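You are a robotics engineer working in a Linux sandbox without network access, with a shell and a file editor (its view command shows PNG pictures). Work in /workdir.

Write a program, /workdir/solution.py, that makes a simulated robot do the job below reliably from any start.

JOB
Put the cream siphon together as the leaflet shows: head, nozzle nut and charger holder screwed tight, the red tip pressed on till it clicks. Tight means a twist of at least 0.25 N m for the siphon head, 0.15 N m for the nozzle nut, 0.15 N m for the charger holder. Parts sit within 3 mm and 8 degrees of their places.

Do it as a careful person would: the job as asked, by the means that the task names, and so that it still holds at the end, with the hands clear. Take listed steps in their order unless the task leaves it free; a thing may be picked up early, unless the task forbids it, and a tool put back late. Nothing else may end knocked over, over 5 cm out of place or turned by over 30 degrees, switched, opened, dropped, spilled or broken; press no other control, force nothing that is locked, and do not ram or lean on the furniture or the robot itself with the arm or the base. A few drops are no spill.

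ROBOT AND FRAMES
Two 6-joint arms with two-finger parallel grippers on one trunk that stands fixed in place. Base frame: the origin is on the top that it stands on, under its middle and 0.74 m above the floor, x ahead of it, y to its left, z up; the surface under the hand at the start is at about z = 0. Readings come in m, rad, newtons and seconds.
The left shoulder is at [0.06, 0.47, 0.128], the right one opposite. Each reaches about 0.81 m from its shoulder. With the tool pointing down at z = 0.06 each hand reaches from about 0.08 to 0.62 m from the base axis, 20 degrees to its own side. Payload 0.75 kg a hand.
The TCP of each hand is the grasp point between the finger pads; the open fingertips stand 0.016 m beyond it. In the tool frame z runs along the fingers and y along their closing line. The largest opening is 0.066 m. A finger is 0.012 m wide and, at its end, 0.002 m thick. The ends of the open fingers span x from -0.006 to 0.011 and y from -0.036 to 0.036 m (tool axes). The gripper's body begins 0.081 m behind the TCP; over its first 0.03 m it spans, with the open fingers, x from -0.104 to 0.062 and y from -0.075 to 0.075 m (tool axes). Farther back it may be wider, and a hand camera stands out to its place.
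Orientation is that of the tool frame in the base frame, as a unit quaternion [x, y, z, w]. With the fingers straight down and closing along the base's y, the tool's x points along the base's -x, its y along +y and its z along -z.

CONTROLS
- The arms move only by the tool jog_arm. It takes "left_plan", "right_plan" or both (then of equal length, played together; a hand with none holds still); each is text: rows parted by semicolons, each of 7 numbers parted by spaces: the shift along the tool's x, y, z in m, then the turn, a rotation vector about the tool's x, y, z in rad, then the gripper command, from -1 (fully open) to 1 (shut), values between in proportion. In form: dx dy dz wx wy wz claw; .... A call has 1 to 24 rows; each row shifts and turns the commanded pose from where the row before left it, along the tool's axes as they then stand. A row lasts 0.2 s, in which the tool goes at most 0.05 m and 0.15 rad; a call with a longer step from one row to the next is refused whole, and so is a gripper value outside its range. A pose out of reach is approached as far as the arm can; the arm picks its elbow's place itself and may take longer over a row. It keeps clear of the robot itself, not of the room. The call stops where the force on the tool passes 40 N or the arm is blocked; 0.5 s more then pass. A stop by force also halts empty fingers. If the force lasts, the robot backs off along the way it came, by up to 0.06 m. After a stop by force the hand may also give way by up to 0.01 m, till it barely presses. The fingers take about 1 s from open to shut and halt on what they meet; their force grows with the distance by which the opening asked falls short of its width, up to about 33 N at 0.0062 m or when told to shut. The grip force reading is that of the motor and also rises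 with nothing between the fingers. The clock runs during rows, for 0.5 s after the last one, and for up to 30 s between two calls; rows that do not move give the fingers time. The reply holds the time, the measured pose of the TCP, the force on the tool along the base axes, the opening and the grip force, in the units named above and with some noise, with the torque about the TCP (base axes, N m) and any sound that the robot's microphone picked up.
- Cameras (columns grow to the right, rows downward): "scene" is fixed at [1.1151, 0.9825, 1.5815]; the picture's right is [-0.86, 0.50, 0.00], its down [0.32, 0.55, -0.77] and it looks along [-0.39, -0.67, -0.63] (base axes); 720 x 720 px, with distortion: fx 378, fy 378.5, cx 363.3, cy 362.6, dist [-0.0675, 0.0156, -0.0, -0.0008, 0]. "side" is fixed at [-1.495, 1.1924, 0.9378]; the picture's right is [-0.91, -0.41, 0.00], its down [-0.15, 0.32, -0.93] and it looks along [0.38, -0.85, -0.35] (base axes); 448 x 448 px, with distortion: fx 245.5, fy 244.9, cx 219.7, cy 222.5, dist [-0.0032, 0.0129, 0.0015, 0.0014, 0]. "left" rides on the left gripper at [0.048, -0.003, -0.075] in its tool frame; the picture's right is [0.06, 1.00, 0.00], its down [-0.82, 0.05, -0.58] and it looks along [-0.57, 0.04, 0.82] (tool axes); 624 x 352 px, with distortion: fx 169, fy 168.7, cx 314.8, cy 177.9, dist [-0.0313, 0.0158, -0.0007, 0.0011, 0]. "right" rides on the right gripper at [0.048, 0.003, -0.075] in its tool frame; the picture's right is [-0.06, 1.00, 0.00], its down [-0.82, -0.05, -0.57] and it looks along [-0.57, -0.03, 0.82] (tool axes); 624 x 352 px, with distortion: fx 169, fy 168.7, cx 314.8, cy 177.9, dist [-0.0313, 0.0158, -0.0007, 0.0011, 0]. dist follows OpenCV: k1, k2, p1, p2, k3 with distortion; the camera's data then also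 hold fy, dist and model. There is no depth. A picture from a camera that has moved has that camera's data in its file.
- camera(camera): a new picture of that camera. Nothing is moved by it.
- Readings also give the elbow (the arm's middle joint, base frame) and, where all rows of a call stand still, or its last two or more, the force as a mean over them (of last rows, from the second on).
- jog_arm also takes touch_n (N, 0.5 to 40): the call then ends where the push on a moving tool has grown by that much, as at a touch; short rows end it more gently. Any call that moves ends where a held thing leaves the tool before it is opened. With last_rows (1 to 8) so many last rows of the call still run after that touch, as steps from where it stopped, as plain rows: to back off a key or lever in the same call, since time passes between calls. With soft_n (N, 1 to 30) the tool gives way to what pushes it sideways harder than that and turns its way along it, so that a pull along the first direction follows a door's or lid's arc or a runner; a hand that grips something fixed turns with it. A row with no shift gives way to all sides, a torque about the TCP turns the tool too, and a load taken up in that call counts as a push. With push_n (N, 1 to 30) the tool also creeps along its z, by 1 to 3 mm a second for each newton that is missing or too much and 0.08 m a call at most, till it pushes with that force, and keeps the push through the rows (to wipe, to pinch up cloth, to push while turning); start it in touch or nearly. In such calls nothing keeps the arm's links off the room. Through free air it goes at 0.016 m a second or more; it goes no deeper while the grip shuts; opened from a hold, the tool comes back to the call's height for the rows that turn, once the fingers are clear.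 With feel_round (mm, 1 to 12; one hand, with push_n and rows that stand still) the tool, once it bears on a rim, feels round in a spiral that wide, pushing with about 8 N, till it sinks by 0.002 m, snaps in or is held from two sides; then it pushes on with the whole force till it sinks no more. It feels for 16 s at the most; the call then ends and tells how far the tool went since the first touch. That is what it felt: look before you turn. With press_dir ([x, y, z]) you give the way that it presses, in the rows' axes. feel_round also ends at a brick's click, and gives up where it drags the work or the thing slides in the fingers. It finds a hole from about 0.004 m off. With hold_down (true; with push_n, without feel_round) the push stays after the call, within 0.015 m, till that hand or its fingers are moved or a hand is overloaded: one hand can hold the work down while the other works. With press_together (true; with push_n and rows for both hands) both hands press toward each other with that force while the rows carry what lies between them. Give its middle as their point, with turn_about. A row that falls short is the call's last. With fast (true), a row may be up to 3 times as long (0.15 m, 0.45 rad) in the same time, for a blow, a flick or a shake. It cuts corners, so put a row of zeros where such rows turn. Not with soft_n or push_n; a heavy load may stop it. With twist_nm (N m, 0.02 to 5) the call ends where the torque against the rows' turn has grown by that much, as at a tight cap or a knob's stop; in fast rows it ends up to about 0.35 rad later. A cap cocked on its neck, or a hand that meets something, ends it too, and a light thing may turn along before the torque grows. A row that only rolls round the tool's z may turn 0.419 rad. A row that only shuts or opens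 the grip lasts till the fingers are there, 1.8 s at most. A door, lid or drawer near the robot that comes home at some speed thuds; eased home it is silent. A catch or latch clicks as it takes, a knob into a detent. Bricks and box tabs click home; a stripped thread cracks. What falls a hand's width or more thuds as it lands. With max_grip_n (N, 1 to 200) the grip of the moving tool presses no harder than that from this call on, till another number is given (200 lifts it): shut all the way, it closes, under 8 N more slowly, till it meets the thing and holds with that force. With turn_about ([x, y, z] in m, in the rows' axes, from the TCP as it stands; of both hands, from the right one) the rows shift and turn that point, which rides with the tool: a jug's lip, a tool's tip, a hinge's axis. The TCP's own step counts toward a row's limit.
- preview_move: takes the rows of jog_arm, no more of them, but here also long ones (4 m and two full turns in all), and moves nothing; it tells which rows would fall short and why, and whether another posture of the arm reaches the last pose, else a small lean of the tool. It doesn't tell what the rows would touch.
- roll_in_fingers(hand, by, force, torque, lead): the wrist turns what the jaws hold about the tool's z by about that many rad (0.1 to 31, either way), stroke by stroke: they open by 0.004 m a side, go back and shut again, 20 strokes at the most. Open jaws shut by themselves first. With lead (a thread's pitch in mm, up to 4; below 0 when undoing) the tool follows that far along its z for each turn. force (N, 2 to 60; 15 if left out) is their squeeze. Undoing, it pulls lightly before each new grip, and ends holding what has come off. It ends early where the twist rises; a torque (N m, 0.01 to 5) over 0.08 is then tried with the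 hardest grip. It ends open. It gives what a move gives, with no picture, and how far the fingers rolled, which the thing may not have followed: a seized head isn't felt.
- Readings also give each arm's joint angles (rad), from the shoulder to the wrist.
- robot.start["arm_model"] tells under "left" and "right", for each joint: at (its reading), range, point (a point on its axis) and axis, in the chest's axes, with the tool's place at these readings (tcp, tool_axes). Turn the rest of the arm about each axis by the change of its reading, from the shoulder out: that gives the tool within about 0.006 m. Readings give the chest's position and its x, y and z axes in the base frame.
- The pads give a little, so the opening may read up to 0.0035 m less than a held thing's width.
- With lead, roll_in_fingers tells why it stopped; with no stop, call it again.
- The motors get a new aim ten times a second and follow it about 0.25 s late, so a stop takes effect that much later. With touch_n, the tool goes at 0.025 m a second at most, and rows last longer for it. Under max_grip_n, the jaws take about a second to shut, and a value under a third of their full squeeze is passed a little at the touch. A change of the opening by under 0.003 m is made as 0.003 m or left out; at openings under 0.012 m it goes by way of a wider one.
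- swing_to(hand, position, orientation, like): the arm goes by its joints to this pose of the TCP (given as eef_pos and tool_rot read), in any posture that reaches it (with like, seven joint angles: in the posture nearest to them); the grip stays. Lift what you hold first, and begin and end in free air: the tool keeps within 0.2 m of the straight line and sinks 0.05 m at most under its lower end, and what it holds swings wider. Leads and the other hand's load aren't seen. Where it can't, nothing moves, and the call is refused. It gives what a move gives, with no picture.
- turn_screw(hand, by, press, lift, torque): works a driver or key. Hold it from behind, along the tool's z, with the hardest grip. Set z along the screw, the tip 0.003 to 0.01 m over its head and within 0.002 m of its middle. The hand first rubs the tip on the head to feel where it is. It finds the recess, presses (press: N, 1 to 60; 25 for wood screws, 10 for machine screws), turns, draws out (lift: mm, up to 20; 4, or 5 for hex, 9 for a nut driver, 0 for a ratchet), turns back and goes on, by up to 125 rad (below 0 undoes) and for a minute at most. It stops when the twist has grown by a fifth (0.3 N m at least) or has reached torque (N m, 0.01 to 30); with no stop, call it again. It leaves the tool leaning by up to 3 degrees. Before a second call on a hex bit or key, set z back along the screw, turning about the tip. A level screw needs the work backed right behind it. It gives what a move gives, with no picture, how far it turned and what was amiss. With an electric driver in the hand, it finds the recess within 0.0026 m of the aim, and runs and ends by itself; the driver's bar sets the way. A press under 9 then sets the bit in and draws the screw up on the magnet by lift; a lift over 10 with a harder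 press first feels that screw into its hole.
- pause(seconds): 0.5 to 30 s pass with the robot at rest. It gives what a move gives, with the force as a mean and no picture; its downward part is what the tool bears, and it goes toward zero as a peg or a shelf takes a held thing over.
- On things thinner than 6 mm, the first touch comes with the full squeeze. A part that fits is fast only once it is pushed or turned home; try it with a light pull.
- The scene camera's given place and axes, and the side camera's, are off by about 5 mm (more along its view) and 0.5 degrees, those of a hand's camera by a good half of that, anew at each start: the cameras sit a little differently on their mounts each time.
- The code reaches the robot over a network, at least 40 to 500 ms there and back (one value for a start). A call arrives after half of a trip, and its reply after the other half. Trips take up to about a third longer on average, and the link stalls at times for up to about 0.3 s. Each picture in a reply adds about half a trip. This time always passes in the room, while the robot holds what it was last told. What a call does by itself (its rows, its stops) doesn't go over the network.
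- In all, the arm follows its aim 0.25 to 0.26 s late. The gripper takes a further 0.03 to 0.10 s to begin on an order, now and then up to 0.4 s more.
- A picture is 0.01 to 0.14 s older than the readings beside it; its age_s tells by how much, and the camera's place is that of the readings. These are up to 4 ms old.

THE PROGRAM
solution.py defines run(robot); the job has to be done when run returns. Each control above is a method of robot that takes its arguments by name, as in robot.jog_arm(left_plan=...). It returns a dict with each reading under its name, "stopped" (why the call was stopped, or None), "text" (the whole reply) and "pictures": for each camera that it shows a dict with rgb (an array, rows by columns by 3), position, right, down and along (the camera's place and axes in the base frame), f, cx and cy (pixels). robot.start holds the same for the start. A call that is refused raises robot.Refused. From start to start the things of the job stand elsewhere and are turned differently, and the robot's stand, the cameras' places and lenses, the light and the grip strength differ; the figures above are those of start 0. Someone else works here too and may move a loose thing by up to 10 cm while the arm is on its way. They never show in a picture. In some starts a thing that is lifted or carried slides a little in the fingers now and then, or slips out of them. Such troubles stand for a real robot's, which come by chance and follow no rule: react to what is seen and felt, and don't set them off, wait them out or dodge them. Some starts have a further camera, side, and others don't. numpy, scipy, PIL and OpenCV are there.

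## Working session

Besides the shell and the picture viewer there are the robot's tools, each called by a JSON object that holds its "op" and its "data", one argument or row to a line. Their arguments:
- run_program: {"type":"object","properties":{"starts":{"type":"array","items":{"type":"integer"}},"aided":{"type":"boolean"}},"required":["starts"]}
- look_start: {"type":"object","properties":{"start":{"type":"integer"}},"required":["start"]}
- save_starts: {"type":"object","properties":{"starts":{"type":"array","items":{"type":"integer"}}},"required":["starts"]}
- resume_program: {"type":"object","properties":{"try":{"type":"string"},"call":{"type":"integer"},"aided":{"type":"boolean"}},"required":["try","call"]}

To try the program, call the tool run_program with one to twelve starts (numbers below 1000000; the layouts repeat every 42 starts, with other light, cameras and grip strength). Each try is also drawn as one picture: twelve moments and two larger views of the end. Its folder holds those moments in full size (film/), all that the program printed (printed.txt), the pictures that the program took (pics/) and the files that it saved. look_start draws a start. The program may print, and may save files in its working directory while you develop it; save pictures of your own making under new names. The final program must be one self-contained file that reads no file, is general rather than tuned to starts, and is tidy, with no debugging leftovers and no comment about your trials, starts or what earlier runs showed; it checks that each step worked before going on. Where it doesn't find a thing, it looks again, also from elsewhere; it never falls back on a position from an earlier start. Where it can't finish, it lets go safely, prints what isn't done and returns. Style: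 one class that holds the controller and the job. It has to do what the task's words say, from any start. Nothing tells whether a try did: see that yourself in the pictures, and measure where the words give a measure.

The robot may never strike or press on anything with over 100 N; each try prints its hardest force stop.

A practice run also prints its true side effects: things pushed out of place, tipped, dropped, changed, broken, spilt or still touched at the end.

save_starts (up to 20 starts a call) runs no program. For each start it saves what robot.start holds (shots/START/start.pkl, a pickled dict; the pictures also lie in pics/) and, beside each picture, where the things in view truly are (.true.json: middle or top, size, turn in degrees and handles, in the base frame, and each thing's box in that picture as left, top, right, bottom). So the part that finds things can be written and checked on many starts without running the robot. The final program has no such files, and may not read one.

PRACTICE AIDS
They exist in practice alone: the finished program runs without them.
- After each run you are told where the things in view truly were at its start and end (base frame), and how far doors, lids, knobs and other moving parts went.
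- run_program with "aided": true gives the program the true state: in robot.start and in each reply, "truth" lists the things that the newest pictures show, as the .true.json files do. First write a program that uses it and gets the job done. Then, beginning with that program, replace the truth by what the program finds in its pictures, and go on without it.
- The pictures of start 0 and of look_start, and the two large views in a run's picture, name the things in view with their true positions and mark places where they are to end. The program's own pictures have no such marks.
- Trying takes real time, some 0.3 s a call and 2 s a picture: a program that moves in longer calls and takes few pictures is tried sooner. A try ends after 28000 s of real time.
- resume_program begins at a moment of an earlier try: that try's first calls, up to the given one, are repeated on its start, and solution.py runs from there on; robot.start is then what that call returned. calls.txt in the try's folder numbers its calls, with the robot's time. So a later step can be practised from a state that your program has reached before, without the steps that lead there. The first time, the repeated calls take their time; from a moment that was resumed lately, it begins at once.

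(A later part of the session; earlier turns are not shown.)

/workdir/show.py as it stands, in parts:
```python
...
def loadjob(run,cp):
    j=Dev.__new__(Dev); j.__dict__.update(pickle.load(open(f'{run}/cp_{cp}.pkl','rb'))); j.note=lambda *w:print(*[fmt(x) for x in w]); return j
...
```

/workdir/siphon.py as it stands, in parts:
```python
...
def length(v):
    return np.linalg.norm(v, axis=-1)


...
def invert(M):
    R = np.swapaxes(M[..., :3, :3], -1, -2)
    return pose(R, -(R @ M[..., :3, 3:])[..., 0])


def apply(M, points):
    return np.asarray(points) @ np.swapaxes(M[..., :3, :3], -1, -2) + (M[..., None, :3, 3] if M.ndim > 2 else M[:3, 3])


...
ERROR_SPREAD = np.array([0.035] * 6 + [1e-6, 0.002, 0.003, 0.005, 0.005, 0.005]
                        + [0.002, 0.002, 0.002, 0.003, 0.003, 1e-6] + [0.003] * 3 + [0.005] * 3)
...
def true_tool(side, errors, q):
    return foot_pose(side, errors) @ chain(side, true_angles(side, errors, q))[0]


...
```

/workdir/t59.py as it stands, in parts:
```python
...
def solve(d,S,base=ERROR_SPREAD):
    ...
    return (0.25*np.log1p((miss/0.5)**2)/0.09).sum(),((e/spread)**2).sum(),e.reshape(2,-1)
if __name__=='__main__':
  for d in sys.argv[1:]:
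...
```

```bash
cd /workdir && cat > t64.py <<'E'
from t59 import *
from multiprocessing import Pool
names=['g%d'%i for i in range(1,7)]+['c%d'%i for i in range(1,7)]+[f+'.'+k for f in ('bent','roll','fore','upper','head') for k in ('x','y','z','rx','ry','rz')]
def one(d):
    B=ERROR_SPREAD.copy(); B[7:18]=1e-5; out=[]
    c0,p0,e=solve(d,{},B)
    for i in range(42):
        c,p,e=solve(d,{i:0.05},B); out.append((c+p-c0-p0,names[i],e[0,24]*1000,e[1,24]*1000))
    return d,c0,sorted(out)[:7]
if __name__=='__main__':
    with Pool(2) as p:
        for d,c,o in p.map(one,['runs/'+d.replace('_','_start') for d in sys.argv[1:]]): print(d[5:],round(c),' | '.join('%.0f %s %.0f %.0f'%x for x in o))
E
python t64.py 030_25 030_28 028_21 030_23 030_30 030_29 028_24 030_20
```

```text
030_start25 2855 -93 upper.rz 14 0 | -66 g2 6 1 | -57 c4 38 3 | -56 bent.z -4 -0 | -52 g3 -6 1 | -44 g6 3 0 | -43 head.x -4 -0
030_start28 3581 -208 upper.rz 13 -1 | -161 upper.z -4 0 | -150 upper.x -25 1 | -115 g2 6 1 | -106 roll.rz -8 1 | -96 fore.rz -7 1 | -89 g3 -5 -0
028_start21 3485 -343 roll.rz -13 6 | -235 g2 9 1 | -225 upper.z -5 -2 | -206 upper.x -27 -12 | -167 upper.rz 9 -6 | -152 g3 -7 -2 | -143 c2 22 6
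030_start23 3018 -177 c2 -3 -17 | -117 c3 -1 -14 | -112 c4 6 27 | -103 head.x 0 3 | -98 g2 -1 -6 | -84 g3 -1 5 | -78 g5 -1 -6
030_start30 3298 -252 upper.z -5 1 | -231 roll.rz -12 0 | -228 upper.x -33 4 | -196 c2 22 7 | -152 g2 8 2 | -125 g4 -7 1 | -111 g3 -6 -1
030_start29 4163 -171 c2 11 -13 | -109 g3 -3 6 | -100 upper.rz 8 -2 | -94 c3 4 -11 | -92 g5 -5 -5 | -77 roll.rz -6 -2 | -67 g2 2 -4
028_start24 3433 -270 upper.z -5 0 | -250 upper.x -30 1 | -219 roll.rz -9 -0 | -164 c2 18 1 | -158 g2 7 0 | -151 g3 -6 -1 | -133 g4 -7 1
030_start20 4361 -52 g3 -2 -2 | -51 g5 2 3 | -35 roll.z 1 1 | -30 upper.z -1 -1 | -29 g2 2 1 | -29 upper.x -5 -3 | -28 c2 3 4
```

```bash
cd /workdir && cat > t65.py <<'E'
"""carries: joint readings with the true middle of the held part"""
from t59 import *
def carries(d):
    C=pickle.load(open(d+'/calls.pkl','rb')); out=[]; W={}
    for l in open(d+'/log.txt'):
        w=l.split()
        if len(w)>5 and w[3]=='grasp': g=(w[4],w[5])
        if len(w)>5 and w[3]=='width' and 'g' in dir() and g and w[4]==g[0]: W[int(w[0][1:])]=g; g=None
    cur=None
    for c in C:
        r=c[3]
        if c[0] in W: cur=Record(name=W[c[0]][0],hand=W[c[0]][1],q=[],p=[],n=[],f=[]); out.append(cur); continue
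        if not cur or 'left_eef_pos' not in r: continue
        if r[cur.hand+'_grip_force']<3 or r[cur.hand+'_grip_width']<0.003 or (cur.n and r[cur.hand+'_grip_width']>cur.w+0.003): cur=None; continue
        cur.w=r[cur.hand+'_grip_width']
        t=[t for t in r.get('truth',[]) or [] if NAMES.get(t['name'])==cur.name]
        if t and (cur.hand+'_plan' in c[2] or c[2].get('hand')==cur.hand): cur.q.append(c[5][cur.hand][0]); cur.p.append(t[0]['centre']); cur.n.append(c[0]); cur.f.append(r[cur.hand+'_ft_force'])
    return [c for c in out if len(c.n)>2]
if __name__=='__main__':
  for d in sorted(sum((glob.glob('runs/%s_start*'%a) for a in sys.argv[1:]),[])):
    j=loadjob(d,'before_bottle'); o=[]
    for c in carries(d):
        if c.name in('bottle','head'): continue
        a=j.arms[c.hand]; T=true_tool(a.side,a.errors,np.array(c.q)); p=np.array(c.p)-[0.002,0,0]; x=apply(invert(T[0]),p[0]); e=(p-apply(T,x[None])[:,0])*1000
        k=[i for i in range(len(p)) if length((p[i]-p[-1])[:2])<0.01][0]
        o.append('%s%s%s %2.0f %2.0f %2.0f'%(c.name[:3],c.hand[0].upper(),'-' if c.q[k][4]<0 else '+',*e[k]))
    print(d[5:],'%3.0f %3.0f'%tuple(a.errors[4]*1000 for a in j.arms.values()),' | '.join(o[-7:]))
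E
python t65.py 028 030
```

```text
028_start11  17  21 gasR+  0  0  0 | pisL+ -2  4 -0 | nutL- -1  3 -2 | chaR+  1  3  1 | holL- -5  5 -2 | tipL+  2  4  1 | tipL+  0  4  1
028_start13 -12  17 gasR+  0  0  0 | pisR+ -1  5 -1 | nutR+ -2  5 -1 | chaR+  1  5 -0 | holR+ -0  8  0 | holR+  1  5 -0 | tipR+ -3  3 -3
028_start16  34 -14 gasL+ -1 -2  3 | gasR+  0 -0  0 | gasR+ -0  0  0 | gasR+  0  0  0 | pisR+ -1 -1 -1 | nutL+ -3  2 -0
028_start17 -26  26 gasR+ -1 -3 -1 | gasR+  0  0  0 | gasR+  0  0  0 | gasR+  0  0 -0 | gasR+ -0 -0  0 | gasR+  0  0  0 | gasR+  0  0  0
028_start18 -21  -1 pisR+ -7  4  0 | nutL+ -1 -4  0 | chaR+ -7  3  0 | holR- -8  1  1 | tipL+ -1 -4 -3 | tipL+ -6 -5 -2 | tipL+ -1 -4 -2
028_start19  17 -19 gasL+ -2 -5  0 | pisL+ -4 -3  1 | nutR+ -1 -2 -0 | chaR+ -2  1  0 | holR+ -2 -2  1 | tipL+ -3 -1  3
028_start20 -11   1 
028_start21  41  21 gasL+  1 -2 -0 | pisL+  1 -4  2 | nutL-  7 -0 -4 | chaR+  4 -4  1 | holR-  3 -4  2 | tipL-  6  0 -1
028_start22   3 -36 gasL+ -1  0  1 | pisL+ -3 -5 -0 | nutR+ -3  0 -5 | chaR+ -11 -5  0 | holR+ -4 -1  6 | tipL- -3  0 -6
028_start23   5  61 gasR+  3 -2  3 | gasR+  0  0  0 | gasR+ -0  0  0 | gasR+  0 -0  0 | gasR+  0 -0  0 | gasR+  0 -0  0 | gasR+ -0  0  0
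028_start24  23 -16 gasL+ -2  2 -1 | gasR+  0  0 -0 | pisL+ -0 -1  1 | nutR- -0  1  3 | chaR+ -0 -0  0 | holL-  0  2 -3 | tipL+ -4 -1 -0
028_start8 -40 -31 pisL+ -6 -9 -1 | nutL+ -16  6  6 | chaL+ -2  5 -1 | holR+ -2  5 -0 | holR+ -14 -4 -7 | tipL+ -18  1 -4 | tipL- -8 -2  9
030_start17 -27  26 gasR+  2  3 -1 | pisR+ -1 -1  0 | nutR- -3  1 -1 | chaR+  1  5 -0 | holR+ -3 -5  4 | tipL-  3  2  0
030_start20 -10   1 gasR+ -3 -3  0 | pisR+ -5  6 -0 | nutR- -11  1  1 | chaR+ -10  0 -1 | holR-  0  0  1 | tipR- -3  0  4
030_start23   6  60 gasL+ 11  1 -0 | gasR+  0 -0  0 | pisL- 10  2 -3 | nutL+  8 -1  5 | chaR+  1 -2  1 | holR- 15 -0 -4 | tipR+  9  8  0
030_start25  53  11 gasL+  0 -1 -2 | gasL+  1  0  1 | pisL+  2 -4  1 | nutR+  6 -1  3 | chaR+ -0  0  1 | holR+  5 -0  3 | tipL+ 15  3  4
030_start26 -14  14 gasR+ -1 -0 -0 | pisR+ -1  1  1 | nutR- -1 -3  0 | chaR+ -1 -1 -0 | holL-  0  0 -2 | tipL+  0  0 -1
030_start27 -17  10 gasR+  1  1 -0 | pisL+ -3 10  1 | nutR- -6  5  1 | chaR+  1  1 -1 | holR+ -4  3 -4 | tipL+ -1  7  4
030_start28  60  18 gasL+  8  4  3 | pisL+  9  4  5 | nutR- 12 -3 -3 | chaR+  3 -6  0 | holR+ 10  1 -0 | tipR+  9 -1  5
030_start29  29  33 gasL+  7  4  3 | pisR+  1  0  0 | nutR-  0  2 -4 | chaR+  4  5  1 | holR+  6 -1 -1 | tipL+ 11 -0 -3
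030_start30  30  10 gasL+  1 -1 -0 | gasL+ -2  0  2 | pisL+ -1  3  1 | nutR- -0  1  0 | chaL+  0 -1  1 | holR+  0  1  1 | tipR-  1  0 -0
030_start31  -1 -32 gasL+  0  0  0 | pisL+  0 -1 -1 | nutR+  0 -10  7 | chaR+ -13 -11  2 | holR-  0 -7  7 | tipR+  3 -5  1 | tipL- -2 -4 -7
030_start32 -46   6 gasL+  0  0  0 | pisL+  0  4 -0 | nutL- -12  2 -3 | chaR+ -9 -3 -1 | holR- -0  3  2 | tipL- -12  2  1
030_start33  12  21 pisL+ -0  1 -0 | pisL+ -2  1  1 | nutR+  0  0 -1 | chaL+  1  2  1 | holR+  2 -1  0 | tipL+ -2  2 -1 | tipL+  0  1  1
```

```bash
cd /workdir && ls && wc -l src/*.py && cat build.sh
```

```text
__pycache__
ba.py
build.sh
cal
design.py
dev.py
dev_solution.py
e1.py
e2.py
e3.py
e4.py
ed.py
fake.py
final.py
fit.py
geo.py
harness.py
ov.py
pics
plot.py
poses0.pkl
runs
seg.sh
sfm.py
shots
show.py
sights.py
siphon.py
solution.py
src
src_v1
src_v2
src_v3
src_v4
src_v5
st.sh
start0
strip.py
t1.py
t10.py
t11.py
t12.py
t13.py
t14.py
t15.py
t16.py
t17.py
t18.py
t19.py
t2.py
t20.py
t21.py
t22.py
t23.py
t24.py
t25.py
t26.py
t27.py
t28.py
t29.py
t3.py
t30.py
t31.py
t32.py
t4.py
t40.py
t41.py
t42.py
t43.py
t44.py
t5.py
t50.py
t51.py
t52.py
t53.py
t54.py
t55.py
t56.py
t57.py
t58.py
t59.py
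t6.py
t60.py
t61.py
t62.py
t63.py
t64.py
t65.py
t7.py
t8.py
t9.py
tc.py
tools.py
v
   228 src/a_head.py
   330 src/b_parts.py
   153 src/c_fit.py
   135 src/c_seek.py
   391 src/d_motion.py
   284 src/e_see.py
   240 src/f_hands.py
   155 src/g_screw.py
   137 src/h_job.py
     9 src/z_end.py
  2062 total
#!/bin/bash
cd /workdir; cat src/[a-z]_*.py > siphon.py; python -c "import siphon"
```

```bash
cd /workdir && cat src/a_head.py src/b_parts.py
```

```text
"""Puts the cream siphon together with two arms, guided by the two hand cameras.

The arms first calibrate themselves from pictures of the room. Each part is then found by fitting its
outline to several pictures, taken up, lined up over its seat while the other hand's camera watches from
the side, set in, and screwed or pressed home while the other hand holds the bottle.
"""
from contextlib import suppress
from functools import cache
from itertools import combinations, product
from types import SimpleNamespace as Record

import cv2
import numpy as np
from scipy import ndimage
from scipy.sparse import csgraph
from scipy.spatial import ConvexHull, cKDTree
from scipy.spatial.transform import Rotation

MM = 0.001
UP = np.array([0.0, 0.0, 1.0])

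# ---------------------------------------------------------------- geometry


def unit(v):
    v = np.asarray(v, float)
    return v / np.maximum(np.linalg.norm(v, axis=-1, keepdims=True), 1e-12)


def length(v):
    return np.linalg.norm(v, axis=-1)


def turn(axis, angle):
    """Rotation about a coordinate axis, for one angle or an array of them."""
    angle = np.asarray(angle, float)
    i, j = (axis + 1) % 3, (axis + 2) % 3
    R = np.zeros(angle.shape + (3, 3))
    R[..., axis, axis] = 1
    R[..., i, i] = R[..., j, j] = np.cos(angle)
    R[..., j, i] = np.sin(angle)
    R[..., i, j] = -np.sin(angle)
    return R


def rotation(v):
    return Rotation.from_rotvec(v).as_matrix()


def rotvec(R):
    return Rotation.from_matrix(R).as_rotvec()


def pose(R=np.eye(3), p=(0.0, 0.0, 0.0)):
    R, p = np.asarray(R, float), np.asarray(p, float)
    M = np.zeros(np.broadcast_shapes(R.shape[:-2], p.shape[:-1]) + (4, 4))
    M[..., :3, :3], M[..., :3, 3], M[..., 3, 3] = R, p, 1
    return M


def invert(M):
    R = np.swapaxes(M[..., :3, :3], -1, -2)
    return pose(R, -(R @ M[..., :3, 3:])[..., 0])


def apply(M, points):
    return np.asarray(points) @ np.swapaxes(M[..., :3, :3], -1, -2) + (M[..., None, :3, 3] if M.ndim > 2 else M[:3, 3])


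def shifted(M, by):
    return pose(M[..., :3, :3], M[..., :3, 3] + by)


def about(point, spin):
    """The move that turns by a rotation vector about a point."""
    return pose(rotation(spin), point - rotation(spin) @ point)


def frame(z, x=(1.0, 0.013, 0.007)):
    """Axes with the given z, and with x as near to the given one as can be."""
    z = unit(z)
    y = unit(np.cross(z, x))
    return np.stack([np.cross(y, z), y, np.broadcast_to(z, y.shape)], -1)


def pointing(heading, tilt=0.0, lean=0.0):
    """Tool axes: fingers down, then tilted toward the heading that the hand's camera faces."""
    return turn(2, heading) @ turn(1, -np.asarray(tilt)) @ turn(0, lean) @ np.diag([-1.0, 1.0, -1.0])


def between(A, B, shares):
    swing = rotvec(B[:3, :3] @ A[:3, :3].T)
    return pose(rotation(np.outer(shares, swing)) @ A[:3, :3], A[:3, 3] + np.outer(shares, B[:3, 3] - A[:3, 3]))


def skew(v):
    return np.cross(np.eye(3), v[..., None, :])


# ---------------------------------------------------------------- the arms

SIDE = {"left": 1.0, "right": -1.0}
OTHER = {"left": "right", "right": "left"}
SHOULDER = np.array([0.06, 0.47, 0.128])
UPPER_ARM = np.array([0.05955, 0.0, 0.3])
FOREARM, HAND = 0.3, 0.1997
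LOWEST = np.array([-3.054, -1.815, 0.035, -3.054, -1.832, -3.054])
HIGHEST = np.array([3.054, 1.221, 3.106, 3.054, 2.199, 3.054])
BENT = 0.25  # with less of a bend in the wrist, its two rolls cannot be told apart
PLAY = np.array([0.0015, 0.016, 0.006, 0.001, 0.001, 0.001])  # half of each joint's dead band from friction
STIFFNESS = np.array([200.0, 200.0, 200.0, 50.0, 50.0, 15.0])  # N m for each radian by which a joint is held back
TRAVEL = np.array([1.5, 1.5, 1.2, 0.7, 0.8, 0.5])  # what a radian of each joint counts in a path's length
WIDEST, FINGERTIP = 0.066, 0.016
PAD = np.array([0.003, 0.0, 0.006])  # middle of the finger pads, tool frame

# Balls that cover the hand (x, y, z, radius in mm); those of a finger count y from its inner face.
FINGER_BALLS = MM * np.array([
    (0, 1.5, 13, 3), (6.5, 1.5, 13, 3), (0, 2.5, 6, 3.5), (7, 2.5, 6, 3.5), (1, 4.5, -3, 4.5), (8, 4.5, -3, 4.5),
    (1, 6.5, -13, 6), (11, 6.5, -13, 6), (2, 9, -26, 8), (13, 9, -26, 8), (4, 15, -44, 13), (18, 15, -44, 13),
    (5, 19, -62, 16), (18, 19, -62, 16)])
BODY_BALLS = MM * np.array(
    [(x, y, -100, 24) for x in (-15, 15) for y in (-58, -29, 0, 29, 58)]
    + [(47, 0, -86, 19), (-52, 0, -115, 28), (-84, 0, -114, 26), (-70, 0, -135, 26), (-7, 0, -148, 46), (0, 0, -200, 45)])
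# A finger as two convex pieces, by cross sections: z, least x, greatest x, inner y, outer y in mm.
FINGER_PIECES = ([(16, -2.5, 9, 0, 2), (-37, -7, 21, 1.3, 21)],
                 [(-35, -7, 20, 1.3, 20), (-44, -8, 30, 1.5, 32), (-60, -9, 33, 2, 35), (-85, -12, 14, 2.5, 45)])
BODY_PIECES = ([(-75, -35, 35, -78, 78), (-130, -35, 35, -78, 78)], [(-95, -106, -30, -25, 25), (-150, -90, -30, -25, 25)],
               [(-130, -45, 35, -40, 40), (-240, -45, 45, -45, 45)])


def chain(side, q):
    """Tool pose, joint axes and a point on each axis, for one set of joint angles or many."""
    q = np.moveaxis(np.asarray(q, float), -1, 0)
    upper = turn(2, -side * q[0]) @ turn(1, q[1])
    fore = upper @ turn(1, q[2] - np.pi / 2)
    bent = fore @ turn(0, -side * q[3]) @ turn(1, q[4])
    R = bent @ turn(0, -side * q[5]) @ turn(1, np.pi / 2)
    zero = np.zeros(upper.shape[:-1])
    shoulder = zero + SHOULDER * (1, side, 1)
    elbow = shoulder + upper @ UPPER_ARM
    wrist = elbow + FOREARM * fore[..., 0]
    axes = np.stack([zero - side * UP, upper[..., 1], upper[..., 1], -side * fore[..., 0], bent[..., 1], -side * bent[..., 0]], -2)
    return pose(R, wrist + HAND * R[..., 2]), axes, np.stack([shoulder, shoulder, elbow, wrist, wrist, wrist], -2)


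def jacobian(side, q, point=(0.0, 0.0, 0.0)):
    tool, axes, pivots = chain(side, q)
    return np.vstack([np.cross(axes, apply(tool, point) - pivots).T, axes.T])


def postures(side, tool):
    """Both wrist postures for each tool pose; NaN where it is out of reach."""
    span = tool[..., :3, 3] - HAND * tool[..., :3, 2] - SHOULDER * (1, side, 1)
    heading, out, far, upper = np.arctan2(span[..., 1], span[..., 0]), length(span[..., :2]), length(span), length(UPPER_ARM)
    with np.errstate(invalid="ignore"):
        lean = np.arctan2(out, span[..., 2]) - np.arccos((upper ** 2 + far ** 2 - FOREARM ** 2) / (2 * upper * far))
    pitch = -np.arctan2(span[..., 2] - upper * np.cos(lean), out - upper * np.sin(lean))
    lift = lean - np.arctan2(UPPER_ARM[0], UPPER_ARM[2])
    A = turn(1, -pitch) @ turn(2, -heading) @ tool[..., :3, :3] @ turn(1, -np.pi / 2)
    return np.stack([np.stack([-side * heading, lift, pitch - lift + np.pi / 2,
                               -side * np.arctan2(s * A[..., 1, 0], -s * A[..., 2, 0]), s * np.arccos(A[..., 0, 0].clip(-1, 1)),
                               -side * np.arctan2(s * A[..., 0, 1], s * A[..., 0, 2])], -1) for s in (1, -1)], -2)


def nearest(options, q):
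    """Of two wrist postures the one nearer to q, with its rolls counted on from those of q."""
    options = q + (options - q + np.pi) % (2 * np.pi) - np.pi
    return options[np.argmin(np.abs(options - q).sum(-1))]


def weight_torque(side, q):
    """About the torque that each joint bears from the arm's weight."""
    tool, axes, pivots = chain(side, q)
    shoulder, elbow, wrist = (pivots[..., i:i + 1, :] for i in (0, 2, 3))
    links = (((shoulder + elbow) / 2, 8.0, 1), ((elbow + wrist) / 2, 7.0, 2),
             (wrist + 0.09 * tool[..., None, :3, 2] - 0.02 * tool[..., None, :3, 0], 9.0, 5))
    return sum(weight * (np.cross(middle - pivots, -UP) * axes).sum(-1) * (np.arange(6) <= last) for middle, weight, last in links)


# An arm's errors: joint offsets, joint sag per N m, shift and tilt of its foot, shift and turn of its camera.
ERROR_SPREAD = np.array([0.035] * 6 + [1e-6, 0.002, 0.003, 0.005, 0.005, 0.005]
                        + [0.002, 0.002, 0.002, 0.003, 0.003, 1e-6] + [0.003] * 3 + [0.005] * 3)


def foot_pose(side, errors):
    R, foot = rotation(errors[15:18]), SHOULDER * (1, side, 0)
    return pose(R, foot - R @ foot + errors[12:15])


def true_angles(side, errors, q):
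    return q + errors[:6] + errors[6:12] * weight_torque(side, q)


def true_tool(side, errors, q):
    return foot_pose(side, errors) @ chain(side, true_angles(side, errors, q))[0]


def true_mount(errors, mount):
    return pose(rotation(errors[21:24]), errors[18:21]) @ mount


def hand_balls(opening):
    fingers = FINGER_BALLS + (0, opening / 2, 0, 0)
    return np.vstack([fingers, fingers * (1, -1, 1, 1), BODY_BALLS])


def hull(sections, side=1, offset=0.0):
    corners = [(x * MM, side * (y * MM + offset), z * MM) for z, x0, x1, y0, y1 in sections for x in (x0, x1) for y in (y0, y1)]
    return np.unique(ConvexHull(corners).equations.round(7), axis=0)


def hand_hulls(opening, body):
    fingers = [hull(piece, side, opening / 2) for piece in FINGER_PIECES for side in (1, -1)]
    return fingers + [hull(piece) for piece in BODY_PIECES if body]


def behind_hulls(hulls, eye, points, margin):
    """Which points are hidden from the eye by convex pieces; the pieces count wider by a margin per metre of distance."""
    hidden = np.zeros(len(points), bool)
    rays = points - eye
    for planes in hulls:
        start = planes[:, :3] @ eye + planes[:, 3]
        rate = rays @ planes[:, :3].T - margin * length(rays)[:, None]
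        at = -start / np.where(np.abs(rate) < 1e-12, 1e-12, rate)
        hidden |= np.where(rate < 0, at, 0).max(1).clip(0) < np.where(rate >= 0, at, 1).min(1).clip(max=1)
    return hidden


# ---------------------------------------------------------------- the parts

SAMPLE = 0.6 * MM  # spacing of outline points
DEPTH_CELL, RIM = 0.25 * MM, 120  # the map of a solid's cross section: its cells, and how many of them lie round it


def solid(profile, place=np.eye(4)):
    """A solid of revolution. The profile is a closed outline: radius, height (mm) and how plainly that corner shows."""
    table = np.array(profile, float)
    corners, creases = table[:, :2] * MM, table[:, 2]
    steps = np.roll(corners, -1, 0) - corners
    normals = unit(steps[:, ::-1] * (1, -1))
    rings, walls = [], []
    for corner, step, before, after, crease in zip(corners, steps, np.roll(normals, 1, 0), normals, creases):
        convex = before[0] * after[1] - before[1] * after[0] > 0
        if corner[0] > 0 and (convex or crease):
            angles = np.linspace(0, 2 * np.pi, int(2 * np.pi * corner[0] / SAMPLE), endpoint=False)
            rings.append(np.column_stack([np.tile([*corner, *before, *after, crease, convex], (len(angles), 1)), angles]))
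        if after[0] > 0.05:
            count = max(1, round(length(step) / SAMPLE))
            walls.append(np.column_stack([corner + np.outer((np.arange(count) + 0.5) / count, step), np.tile(after, (count, 1))]))
    radius, low, high = corners[:, 0].max(), corners[:, 1].min(), corners[:, 1].max()
    middle = int(radius / DEPTH_CELL) + RIM
    filled = np.zeros((int((high - low) / DEPTH_CELL) + 2 * RIM, 2 * middle + 1), np.uint8)
    for side in (1, -1):
        cv2.fillPoly(filled, [np.round(16 * ((corners * (side, 1) - (0, low)) / DEPTH_CELL + (middle, RIM))).astype(np.int32)], 1, shift=4)
    depth = (cv2.distanceTransform(filled, cv2.DIST_L2, 5) - cv2.distanceTransform(1 - filled, cv2.DIST_L2, 5))[:, middle:] * DEPTH_CELL
    return Record(place=place, rings=np.vstack(rings), walls=np.vstack(walls), depth=depth, radius=radius, low=low, high=high)


def depth_in(body, points):
    """How deep the points (in the solid's frame) lie in it; negative outside."""
    spots = np.stack([(points[..., 2] - body.low) / DEPTH_CELL + RIM, length(points[..., :2]) / DEPTH_CELL], -1)
    cells = (spots + 0.5).clip(0, np.array(body.depth.shape) - 1).astype(int)
    return body.depth[cells[..., 0], cells[..., 1]] - DEPTH_CELL * (length(spots - cells) - 1).clip(0) * 0.85


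def rod(start, end, radius):
    start, end = np.array(start, float), np.array(end, float)
    size = length(end - start)
    return solid([(0, 0, 0), (radius, 0, 0), (radius, size, 0), (0, size, 0)], pose(frame(end - start, (0, 1, 0)), start * MM))


def outline(body, eye, stride):
    """Contours and creases of a solid as seen from the eye: points, tangents, outward normals, weights, contour flags."""
    away, bearing = np.hypot(eye[0], eye[1]), np.arctan2(eye[1], eye[0])
    r, z, r0, z0, r1, z1, crease, convex, angle = body.rings[::stride].T
    across, above = away * np.cos(angle - bearing) - r, eye[2] - z
    front0, front1 = r0 * across + z0 * above > 0, r1 * across + z1 * above > 0
    contour = (front0 != front1) & (convex > 0)
    keep = contour | (front0 & front1 & (crease > 0))
    rings = np.column_stack([r, z, r0 + r1, z0 + z1, angle, np.where(contour, 1, crease), contour])[keep]
    walls = body.walls[stride // 2::stride]
    cosine = (walls[:, 0] - walls[:, 3] * (eye[2] - walls[:, 1]) / walls[:, 2]) / max(away, 1e-9)
    walls, cosine = walls[np.abs(cosine) < 1], cosine[np.abs(cosine) < 1]
    walls = [np.column_stack([walls, bearing + side * np.arccos(cosine), np.ones((len(walls), 2))]) for side in (1, -1)]
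    r, z, out, rise, angle, weight, contour = np.vstack([rings, *walls]).T
    radial = np.column_stack([np.cos(angle), np.sin(angle), 0 * angle])
    normals = unit(radial * out[:, None] + UP * rise[:, None])
    tangents = np.cross(UP, radial)
    tangents[len(rings):] = np.cross(normals, tangents)[len(rings):]
    return radial * r[:, None] + UP * z[:, None], tangents, normals, weight, contour > 0


def behind_solid(body, eye, points):
    """Which points the solid hides from the eye, all in the solid's frame."""
    rays = eye - points
    far = length(rays)
    rays = rays / far[:, None]
    flat = np.maximum((rays[:, :2] ** 2).sum(1), 1e-9)
    middle = -(points[:, :2] * rays[:, :2]).sum(1) / flat
    half = np.sqrt(np.maximum(middle ** 2 - ((points[:, :2] ** 2).sum(1) - body.radius ** 2) / flat, 0))
    ends = (np.array([[body.low], [body.high]]) - points[:, 2]) / np.where(np.abs(rays[:, 2]) < 1e-9, 1e-9, rays[:, 2])
    first = np.maximum(np.maximum(middle - half, ends.min(0)), 0)
    last = np.minimum(np.minimum(middle + half, ends.max(0)), far)
    hidden = last - first > 0.7 * MM
    along = first[hidden, None] + (last - first)[hidden, None] * np.linspace(0.1, 0.98, 26) ** 1.5
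    inside = points[hidden, None] + rays[hidden, None] * along[..., None]
    hidden[hidden] = (depth_in(body, inside) > 0.55 * MM).any(1)
    return hidden


VALVE = np.array([16.0, 0.0, 0.0]) * MM  # the two bosses, in the head's frame
INLET = np.array([-15.6, 0.0, 0.0]) * MM
# Each part's z runs from the end that goes on first to the end that stays on top.
SHAPES = {
    "bottle": [solid([(0, 0, 0), (30, 0, 1), (30, 9, 1), (29.9, 107, 0), (28.5, 115, 0), (24.2, 123, 0), (24, 140, 1),
                      (21.4, 140, 1), (21.4, 100, 0), (0, 100, 0)])],
    "gasket": [solid([(15.8, 0, 1), (20.3, 0, 1), (20.3, 8.3, 0), (23.3, 8.3, 1), (23.3, 11, 1), (15.8, 11, 1)])],
    "head": [solid([(0, 15, 0), (25, 15, 0), (25, 0, 1), (29.9, 0, 1), (29.9, 15, 0.3), (29.9, 22, 0), (26.9, 28.3, 1), (0, 28.3, 0)]),
             solid([(4.3, 26, 0), (7.1, 26, 0), (7.1, 28.3, 0.3), (7.1, 46, 1), (4.3, 46, 1)], pose(p=VALVE)),
             solid([(4.8, 26, 0), (9.2, 26, 0), (9.2, 28.3, 0.3), (9.2, 42.3, 1), (4.8, 42.3, 1)], pose(p=INLET)),
             rod((23, 0, 34), (36, 0, 35), 3), rod((35, 0, 35), (47, 0, 11), 3)],
    "piston": [solid([(0, 0, 0), (2.7, 0, 0.5), (3.5, 0.9, 0), (3.5, 17.5, 0), (5.9, 17.5, 1), (5.9, 26, 0.5), (0, 26, 0)])],
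    "nut": [solid([(7.5, 0, 1), (10.7, 0, 0.3), (11.5, 0.8, 0), (11.5, 17.5, 0.4), (10.8, 21.4, 0.7), (4.7, 21.4, 0.3), (4.7, 33, 0.7),
                   (3.3, 33, 1), (3.3, 18, 0), (7.5, 18, 0)])],
    "charger": [solid([(0, 0, 0), (4.2, 0, 1), (4.2, 11, 0.3), (6.9, 14.8, 0), (8.8, 20, 0), (8.8, 56, 0), (7.7, 60.3, 0),
                       (4.5, 64, 0.3), (0, 64, 0)])],
    "holder": [solid([(10, 0, 0.6), (12.6, 0, 0.15), (13.3, 0.7, 0), (13.3, 65.5, 0), (10.5, 72, 0.1), (0, 72, 0), (0, 69, 0), (10, 69, 0)])],
    "tip": [solid([(4.7, 0, 1), (7.7, 0, 0.7), (7.7, 16, 0), (9.1, 25.7, 0), (7.9, 32.8, 0), (5.5, 37.6, 0.5), (4.5, 37.6, 1)])],
    "nest": [solid([(4.5, 0, 0), (16, 0, 0.5), (16, 14, 0.7), (4.5, 14, 1)])],
}
SHAPES["other nest"] = SHAPES["nest"]
SHAPES["siphon"] = [rod((0, 0, 0), (0, 0, 225), 32)]  # about the room that it takes when put together
SHAPES["sweep"] = [rod((0, 0, 128), (0, 0, 230), 55), rod((0, 0, 230), (0, 0, 400), 115)]  # what the screwing hand needs over the bottle
HEIGHT = {name: solids[0].high for name, solids in SHAPES.items()}
RADIUS = {name: solids[0].radius for name, solids in SHAPES.items()}


def taken(height, depth, width, force, tilt, level, aside=0.0):
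    return Record(height=height * MM, depth=depth * MM, width=width * MM, force=force, tilt=tilt, level=level, aside=aside * MM)


# Where the pads meet each part's axis and how far that is from the fingertips, its width there (mm), the squeeze (N),
# how far the hand may tilt when the part stands (rad), and how much a tilt counts against the grasp.
GRIPS = {"bottle": taken(133, 7, 48, 200, 0.9, 1.5), "gasket": taken(9.6, 3.6, 8, 8, 0.6, 1.0, 19.3), "head": taken(13, 8, 59.8, 200, 0.7, 0.5),
         "piston": taken(22, 3.5, 11.8, 28, 0.9, 0.0), "nut": taken(12, 8, 23, 28, 0.9, 0.0), "charger": taken(44, 7, 17.6, 28, 0.9, 0.0),
         "holder": taken(48, 9, 27, 28, 0.9, 0.0), "tip": taken(10, 5.5, 15.4, 12, 0.9, 0.0)}


def seated(base, axis, mouth, depth, entered, loose, home, push=3.0):
    return Record(base=base, axis=axis, mouth=mouth * MM, depth=depth * MM, entered=entered * MM, loose=loose * MM, home=home * MM, push=push)


# The parts in the leaflet's order: what each goes on and where; the height of the mouth there; how far the hand lowers it from the
# mouth, and how far at least; the height of its end when it lies loose and when it is home (mm); the push that sets it on (N).
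SEATS = {"gasket": seated("bottle", 0 * UP, 140, 5, 1.9, 132, 132), "head": seated("bottle", 0 * UP, 142.7, 10, 5, 134, 128, 4.5),
         "piston": seated("head", VALVE, 46, 16, 4, 30, 30), "nut": seated("head", VALVE, 56, 16, 5, 40, 37),
         "charger": seated("head", INLET, 42.3, 11, 5, 32, 32), "holder": seated("head", INLET, 96, 57, 18, 39, 33),
         "tip": seated("nut", 0 * UP, 33.5, 6, 2, 29, 22, 6.0)}
# How the hand takes a part from above to drive it home: where the pads meet it and how far that is from the fingertips (m); for a thread
# also how far the hand rises to turn back, the pitch (m), the squeeze while it runs free (N) and the twist that counts as tight (N m).
DRIVES = {"head": Record(height=0.015, depth=0.008, lift=0.04, pitch=0.002, squeeze=8, tight=0.25),
          "nut": Record(height=0.014, depth=0.007, lift=0.0, pitch=0.001, squeeze=12, tight=0.15),
          "holder": Record(height=0.06, depth=0.008, lift=0.0, pitch=0.0015, squeeze=12, tight=0.15),
          "tip": Record(height=0.029, depth=0.002)}


def centred(place, grip):
    """The place of a part in the tool's frame once the pads have squared it up between them."""
    middle, axis = apply(place, grip.height * UP), unit(place[:3, 2] * (1, 0, 1))
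    middle[1] = np.sign(middle[1]) * grip.aside
    return pose(frame(axis, place[:3, 0]), middle - grip.height * axis)


def distance_to(name, place, points):
    """About how far the points are from a part."""
    return -np.max([depth_in(body, apply(invert(place @ body.place), points)) for body in SHAPES[name]], 0)


def part_balls(name):
    radius, height = RADIUS[name], HEIGHT[name]
    size = min(radius, height / 2)
    ring = [(0, 0)] if size > 0.9 * radius else [(np.cos(a), np.sin(a)) for a in np.arange(10) * np.pi / 5]
    levels = np.linspace(size, height - size, int(np.ceil((height - 2 * size) / size)) + 1)
    balls = [((radius - size) * x, (radius - size) * y, z, 1.15 * size) for x, y in ring for z in levels]
    extras = [(*apply(body.place, (0, 0, z)), 1.4 * body.radius) for body in SHAPES[name][1:] for z in (body.low, body.high)]
    return np.array(balls + extras)


def middle_of(name, place):
    return apply(place, (0, 0, HEIGHT[name] / 2))


def within(name, place, points, margin):
    """Which points lie in the cylinder round a part, made larger by the margin."""
    local = apply(invert(place), points)
    return (length(local[..., :2]) < RADIUS[name] + margin) & (np.abs(local[..., 2] - HEIGHT[name] / 2) < HEIGHT[name] / 2 + margin)


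def moved(parts, M):
    return {name: M @ place for name, place in parts.items()}


def end_over_end(name, place):
    return place @ pose(turn(0, np.pi), HEIGHT[name] * UP)


# ---------------------------------------------------------------- pictures


def picture_pose(picture):
    u, _, v = np.linalg.svd(np.column_stack([picture["right"], picture["down"], picture["along"]]))
    return pose(u @ v, picture["position"])


def lens_of(picture):
    return Record(focal=np.array([picture["f"], picture.get("fy", picture["f"])]), centre=np.array([picture["cx"], picture["cy"]]),
                  warp=np.array(picture.get("dist", [0.0] * 5), float), size=np.array(picture["rgb"].shape[1::-1]))


def project(lens, camera, points):
    local = (points - camera[:3, 3]) @ camera[:3, :3]
    flat = local[..., :2] / np.maximum(local[..., 2:], 1e-4)
    r2 = np.minimum((flat ** 2).sum(-1, keepdims=True), 9)
    k1, k2, p1, p2 = lens.warp[:4]
    warped = flat * (1 + k1 * r2 + k2 * r2 ** 2 + 2 * (flat @ (p2, p1))[..., None]) + r2 * (p2, p1)
    return warped * lens.focal + lens.centre


def rays_of(lens, pixels):
    matrix = np.array([[lens.focal[0], 0, lens.centre[0]], [0, lens.focal[1], lens.centre[1]], [0, 0, 1]])
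    flat = cv2.undistortPointsIter(np.asarray(pixels, float).reshape(-1, 1, 2), matrix, lens.warp, None, None, (3, 40, 1e-9))
    return unit(np.column_stack([flat[:, 0], np.ones(len(flat))]))


def sample(image, pixels):
    grid = np.float32(pixels).reshape(-1, pixels.shape[-2], 2)
    values = cv2.remap(image, grid, None, cv2.INTER_LINEAR, borderMode=cv2.BORDER_REPLICATE)
    return values.reshape(pixels.shape[:-1] + image.shape[2:])


def in_sight(view, points, margin=2.0):
    """Which points lie in the picture, and not behind a hand (margin in pixels)."""
    pixels = project(view.lens, view.camera, points)
    seen = (pixels > 2).all(-1) & (pixels < view.lens.size - 3).all(-1)
    for to_tool, hulls in view.hands:
        seen[seen] = ~behind_hulls(hulls, apply(to_tool, view.camera[:3, 3]), apply(to_tool, points[seen]), margin / view.lens.focal[0])
    return seen


def features(view):
    """Features off the robot's hands: their rays in the camera's frame, and their descriptions.

    They are sought in a stereographic redrawing of the picture, in which shapes stay the same all over the wide view."""
    scale, half = 2.6 * view.lens.focal[0], np.array([285, 200])

    def rays_at(spots):
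        flat = (spots - half) / scale
        square = (flat ** 2).sum(-1, keepdims=True)
        return np.concatenate([2 * flat, 1 - square], -1) / (1 + square)

    grid = np.dstack(np.meshgrid(np.arange(2 * half[0]), np.arange(2 * half[1])))
    drawn = sample(view.smooth.mean(2), project(view.lens, np.eye(4), rays_at(grid)))
    points, marks = cv2.SIFT_create(contrastThreshold=0.01, enable_precise_upscale=True).detectAndCompute(np.uint8(drawn), None)
    spots, sizes = np.array([point.pt for point in points]), np.array([point.size for point in points])
    rays = rays_at(spots)
    pixels = project(view.lens, np.eye(4), rays)
    keep = in_sight(view, apply(view.camera, 2 * rays), margin=6) & (sizes < 14) & (np.minimum(pixels, view.lens.size - pixels).min(1) > 6)
    return Record(rays=rays[keep], marks=np.sqrt(marks / marks.sum(1, keepdims=True))[keep], sizes=sizes[keep],
                  spots=np.unique(spots[keep], axis=0, return_index=True, return_inverse=True)[1:])


def matches(first, second, cameras, gate):
    """Pairs of features that look alike and whose rays meet within the gate (rad), with how unlike they are."""
    rays0, rays1 = first.rays @ cameras[0][:3, :3].T, second.rays @ cameras[1][:3, :3].T
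    base = unit(cameras[1][:3, 3] - cameras[0][:3, 3])
    fits = np.abs(np.float32(unit(np.cross(base, rays0))) @ np.float32(rays1.T)) < gate
    fits &= np.arccos(rays1 @ base) > np.arccos(rays0 @ base)[:, None] - gate
    alike = (first.marks @ second.marks.T) * fits
    best = alike.argmax(1)
    runner_up, winner = np.sqrt(2 - 2 * np.partition(alike, -2, 1)[:, -2:].clip(max=1)).T
    i = np.flatnonzero((alike.argmax(0)[best] == np.arange(len(best))) & (winner < 0.8 * runner_up) & (winner < 0.42))
    if gate > 0.05 and len(i) >= 10:
        flat0, flat1 = (rays[:, :2] / rays[:, 2:] for rays in (first.rays[i], second.rays[best[i]]))
        agree = cv2.findEssentialMat(flat0, flat1, np.eye(3), cv2.RANSAC, 0.99, 0.006, 300)[1]
        i = i[:0] if agree is None else i[agree.ravel() > 0]
    i = i if len(i) >= (10 if gate > 0.05 else 5) else i[:0]
    return [(unlike, *pair) for unlike, *pair in zip(winner[i], *(f.spots[0][f.spots[1].ravel()][k] for f, k in ((first, i), (second, best[i]))))]


def tracks(found, cameras, gate):
    """Features followed through several pictures: for each sighting its picture, its track and its ray."""
    links = sorted((unlike, (a, i), (b, j)) for a, b in combinations(range(len(found)), 2)
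                   for unlike, i, j in matches(found[a], found[b], (cameras[a], cameras[b]), gate))
    track_of = {}
    for _, *ends in links:
        one, two = (track_of.setdefault(end, {end[0]: end[1]}) for end in ends)
        if not one.keys() & two.keys():
            both = {**one, **two}
            eyes = cameras[list(both), :3, 3]
            rays = np.array([cameras[a, :3, :3] @ found[a].rays[i] for a, i in both.items()])
            if len(both) == 2 or gate > 0.05 or length(unit(meeting_point(eyes, rays) - eyes) - rays).max() < gate:
                track_of.update(dict.fromkeys(both.items(), both))
    chosen = {id(track): track for track in track_of.values() if len(track) >= 3}.values()
    sightings = np.array([(a, number, *found[a].rays[i]) for number, track in enumerate(chosen) for a, i in track.items()])
    return sightings[:, 0].astype(int), sightings[:, 1].astype(int), sightings[:, 2:]


def meeting_point(eyes, rays):
    across = np.eye(3) - rays[:, :, None] * rays[:, None]
    return np.linalg.solve(across.sum(0) + 1e-7 * np.eye(3), (across @ eyes[..., None]).sum(0)[:, 0] + 1e-6 * rays[0])


def summed(index, values, count):
    total = np.zeros((count,) + values.shape[1:])
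    np.add.at(total, index, values)
    return total


def adjust_bundle(cameras_of, errors, spread, picture, track, rays, focal, widths):
    """The errors with which all sightings agree; also the tracked points, their scatter (m) and the misses (pixels)."""
    cameras = cameras_of(errors)
    n, m = len(cameras), track.max() + 1
    seen = (cameras[picture, :3, :3] @ rays[..., None])[..., 0]
    eyes, across = cameras[picture, :3, 3], np.eye(3) - seen[:, :, None] * seen[:, None]
    points = np.linalg.solve(summed(track, across, m) + 1e-6 * np.eye(3), summed(track, across @ eyes[..., None], m))[..., 0]
    ahead = summed(track, ((points[track] - eyes) * seen).sum(1), m) / np.bincount(track)
    unlikely = ((ahead < 0.05) | (ahead > 6))[track]
    points[track[unlikely]] = (eyes + 2 * seen)[unlikely]
    for width in widths:
        cameras = cameras_of(errors)
        moved = np.array([cameras_of(errors + 1e-6 * e) for e in np.eye(len(errors))])
        spin = moved[..., :3, :3] @ np.swapaxes(cameras[:, :3, :3], 1, 2)
        by_error = np.concatenate([moved[..., :3, 3] - cameras[:, :3, 3], spin[..., [2, 0, 1], [1, 2, 0]]], -1).reshape(len(errors), -1).T / 1e-6
        seen = (cameras[picture, :3, :3] @ rays[..., None])[..., 0]
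        span = points[track] - cameras[picture, :3, 3]
        far, toward = length(span), unit(span)
        miss = (toward - seen) * focal
        trust = (1 / (1 + (length(miss) / width) ** 2) / 0.3 ** 2)[:, None, None]
        by_point = (np.eye(3) - toward[:, :, None] * toward[:, None]) * (focal / far)[:, None, None]
        by_camera = np.concatenate([-by_point, skew(seen) * focal], 2)
        point_t, camera_t = trust * np.swapaxes(by_point, 1, 2), trust * np.swapaxes(by_camera, 1, 2)
        ranges = summed(track, far, m) / np.bincount(track)
        scatter = np.linalg.inv(summed(track, point_t @ by_point, m) + np.eye(3) / (0.3 * ranges[:, None, None]) ** 2)
        point_pull = summed(track, point_t @ miss[..., None], m)
        shared = np.zeros((m, n, 6, 3))
        shared[track, picture] = camera_t @ by_point
        shared = shared.reshape(m, 6 * n, 3)
        reduced = -np.tensordot(shared @ scatter, shared, ((0, 2), (0, 2)))
        for i, block in enumerate(summed(picture, camera_t @ by_camera, n)):
            reduced[6 * i:6 * i + 6, 6 * i:6 * i + 6] += block
        pull = summed(picture, camera_t @ miss[..., None], n).ravel() - (shared @ (scatter @ point_pull)).sum(0).ravel()
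        change = -np.linalg.solve(by_error.T @ reduced @ by_error + np.diag(spread ** -2), by_error.T @ pull + errors / spread ** 2)
        moves = -(scatter @ (point_pull + ((by_error @ change) @ shared)[..., None]))[..., 0]
        errors = errors + change
        points = points + moves * np.minimum(1, 0.4 * ranges / (length(moves) + 1e-9))[:, None]
    return errors, points, np.sqrt(np.trace(scatter, axis1=1, axis2=2)), length(miss)
```

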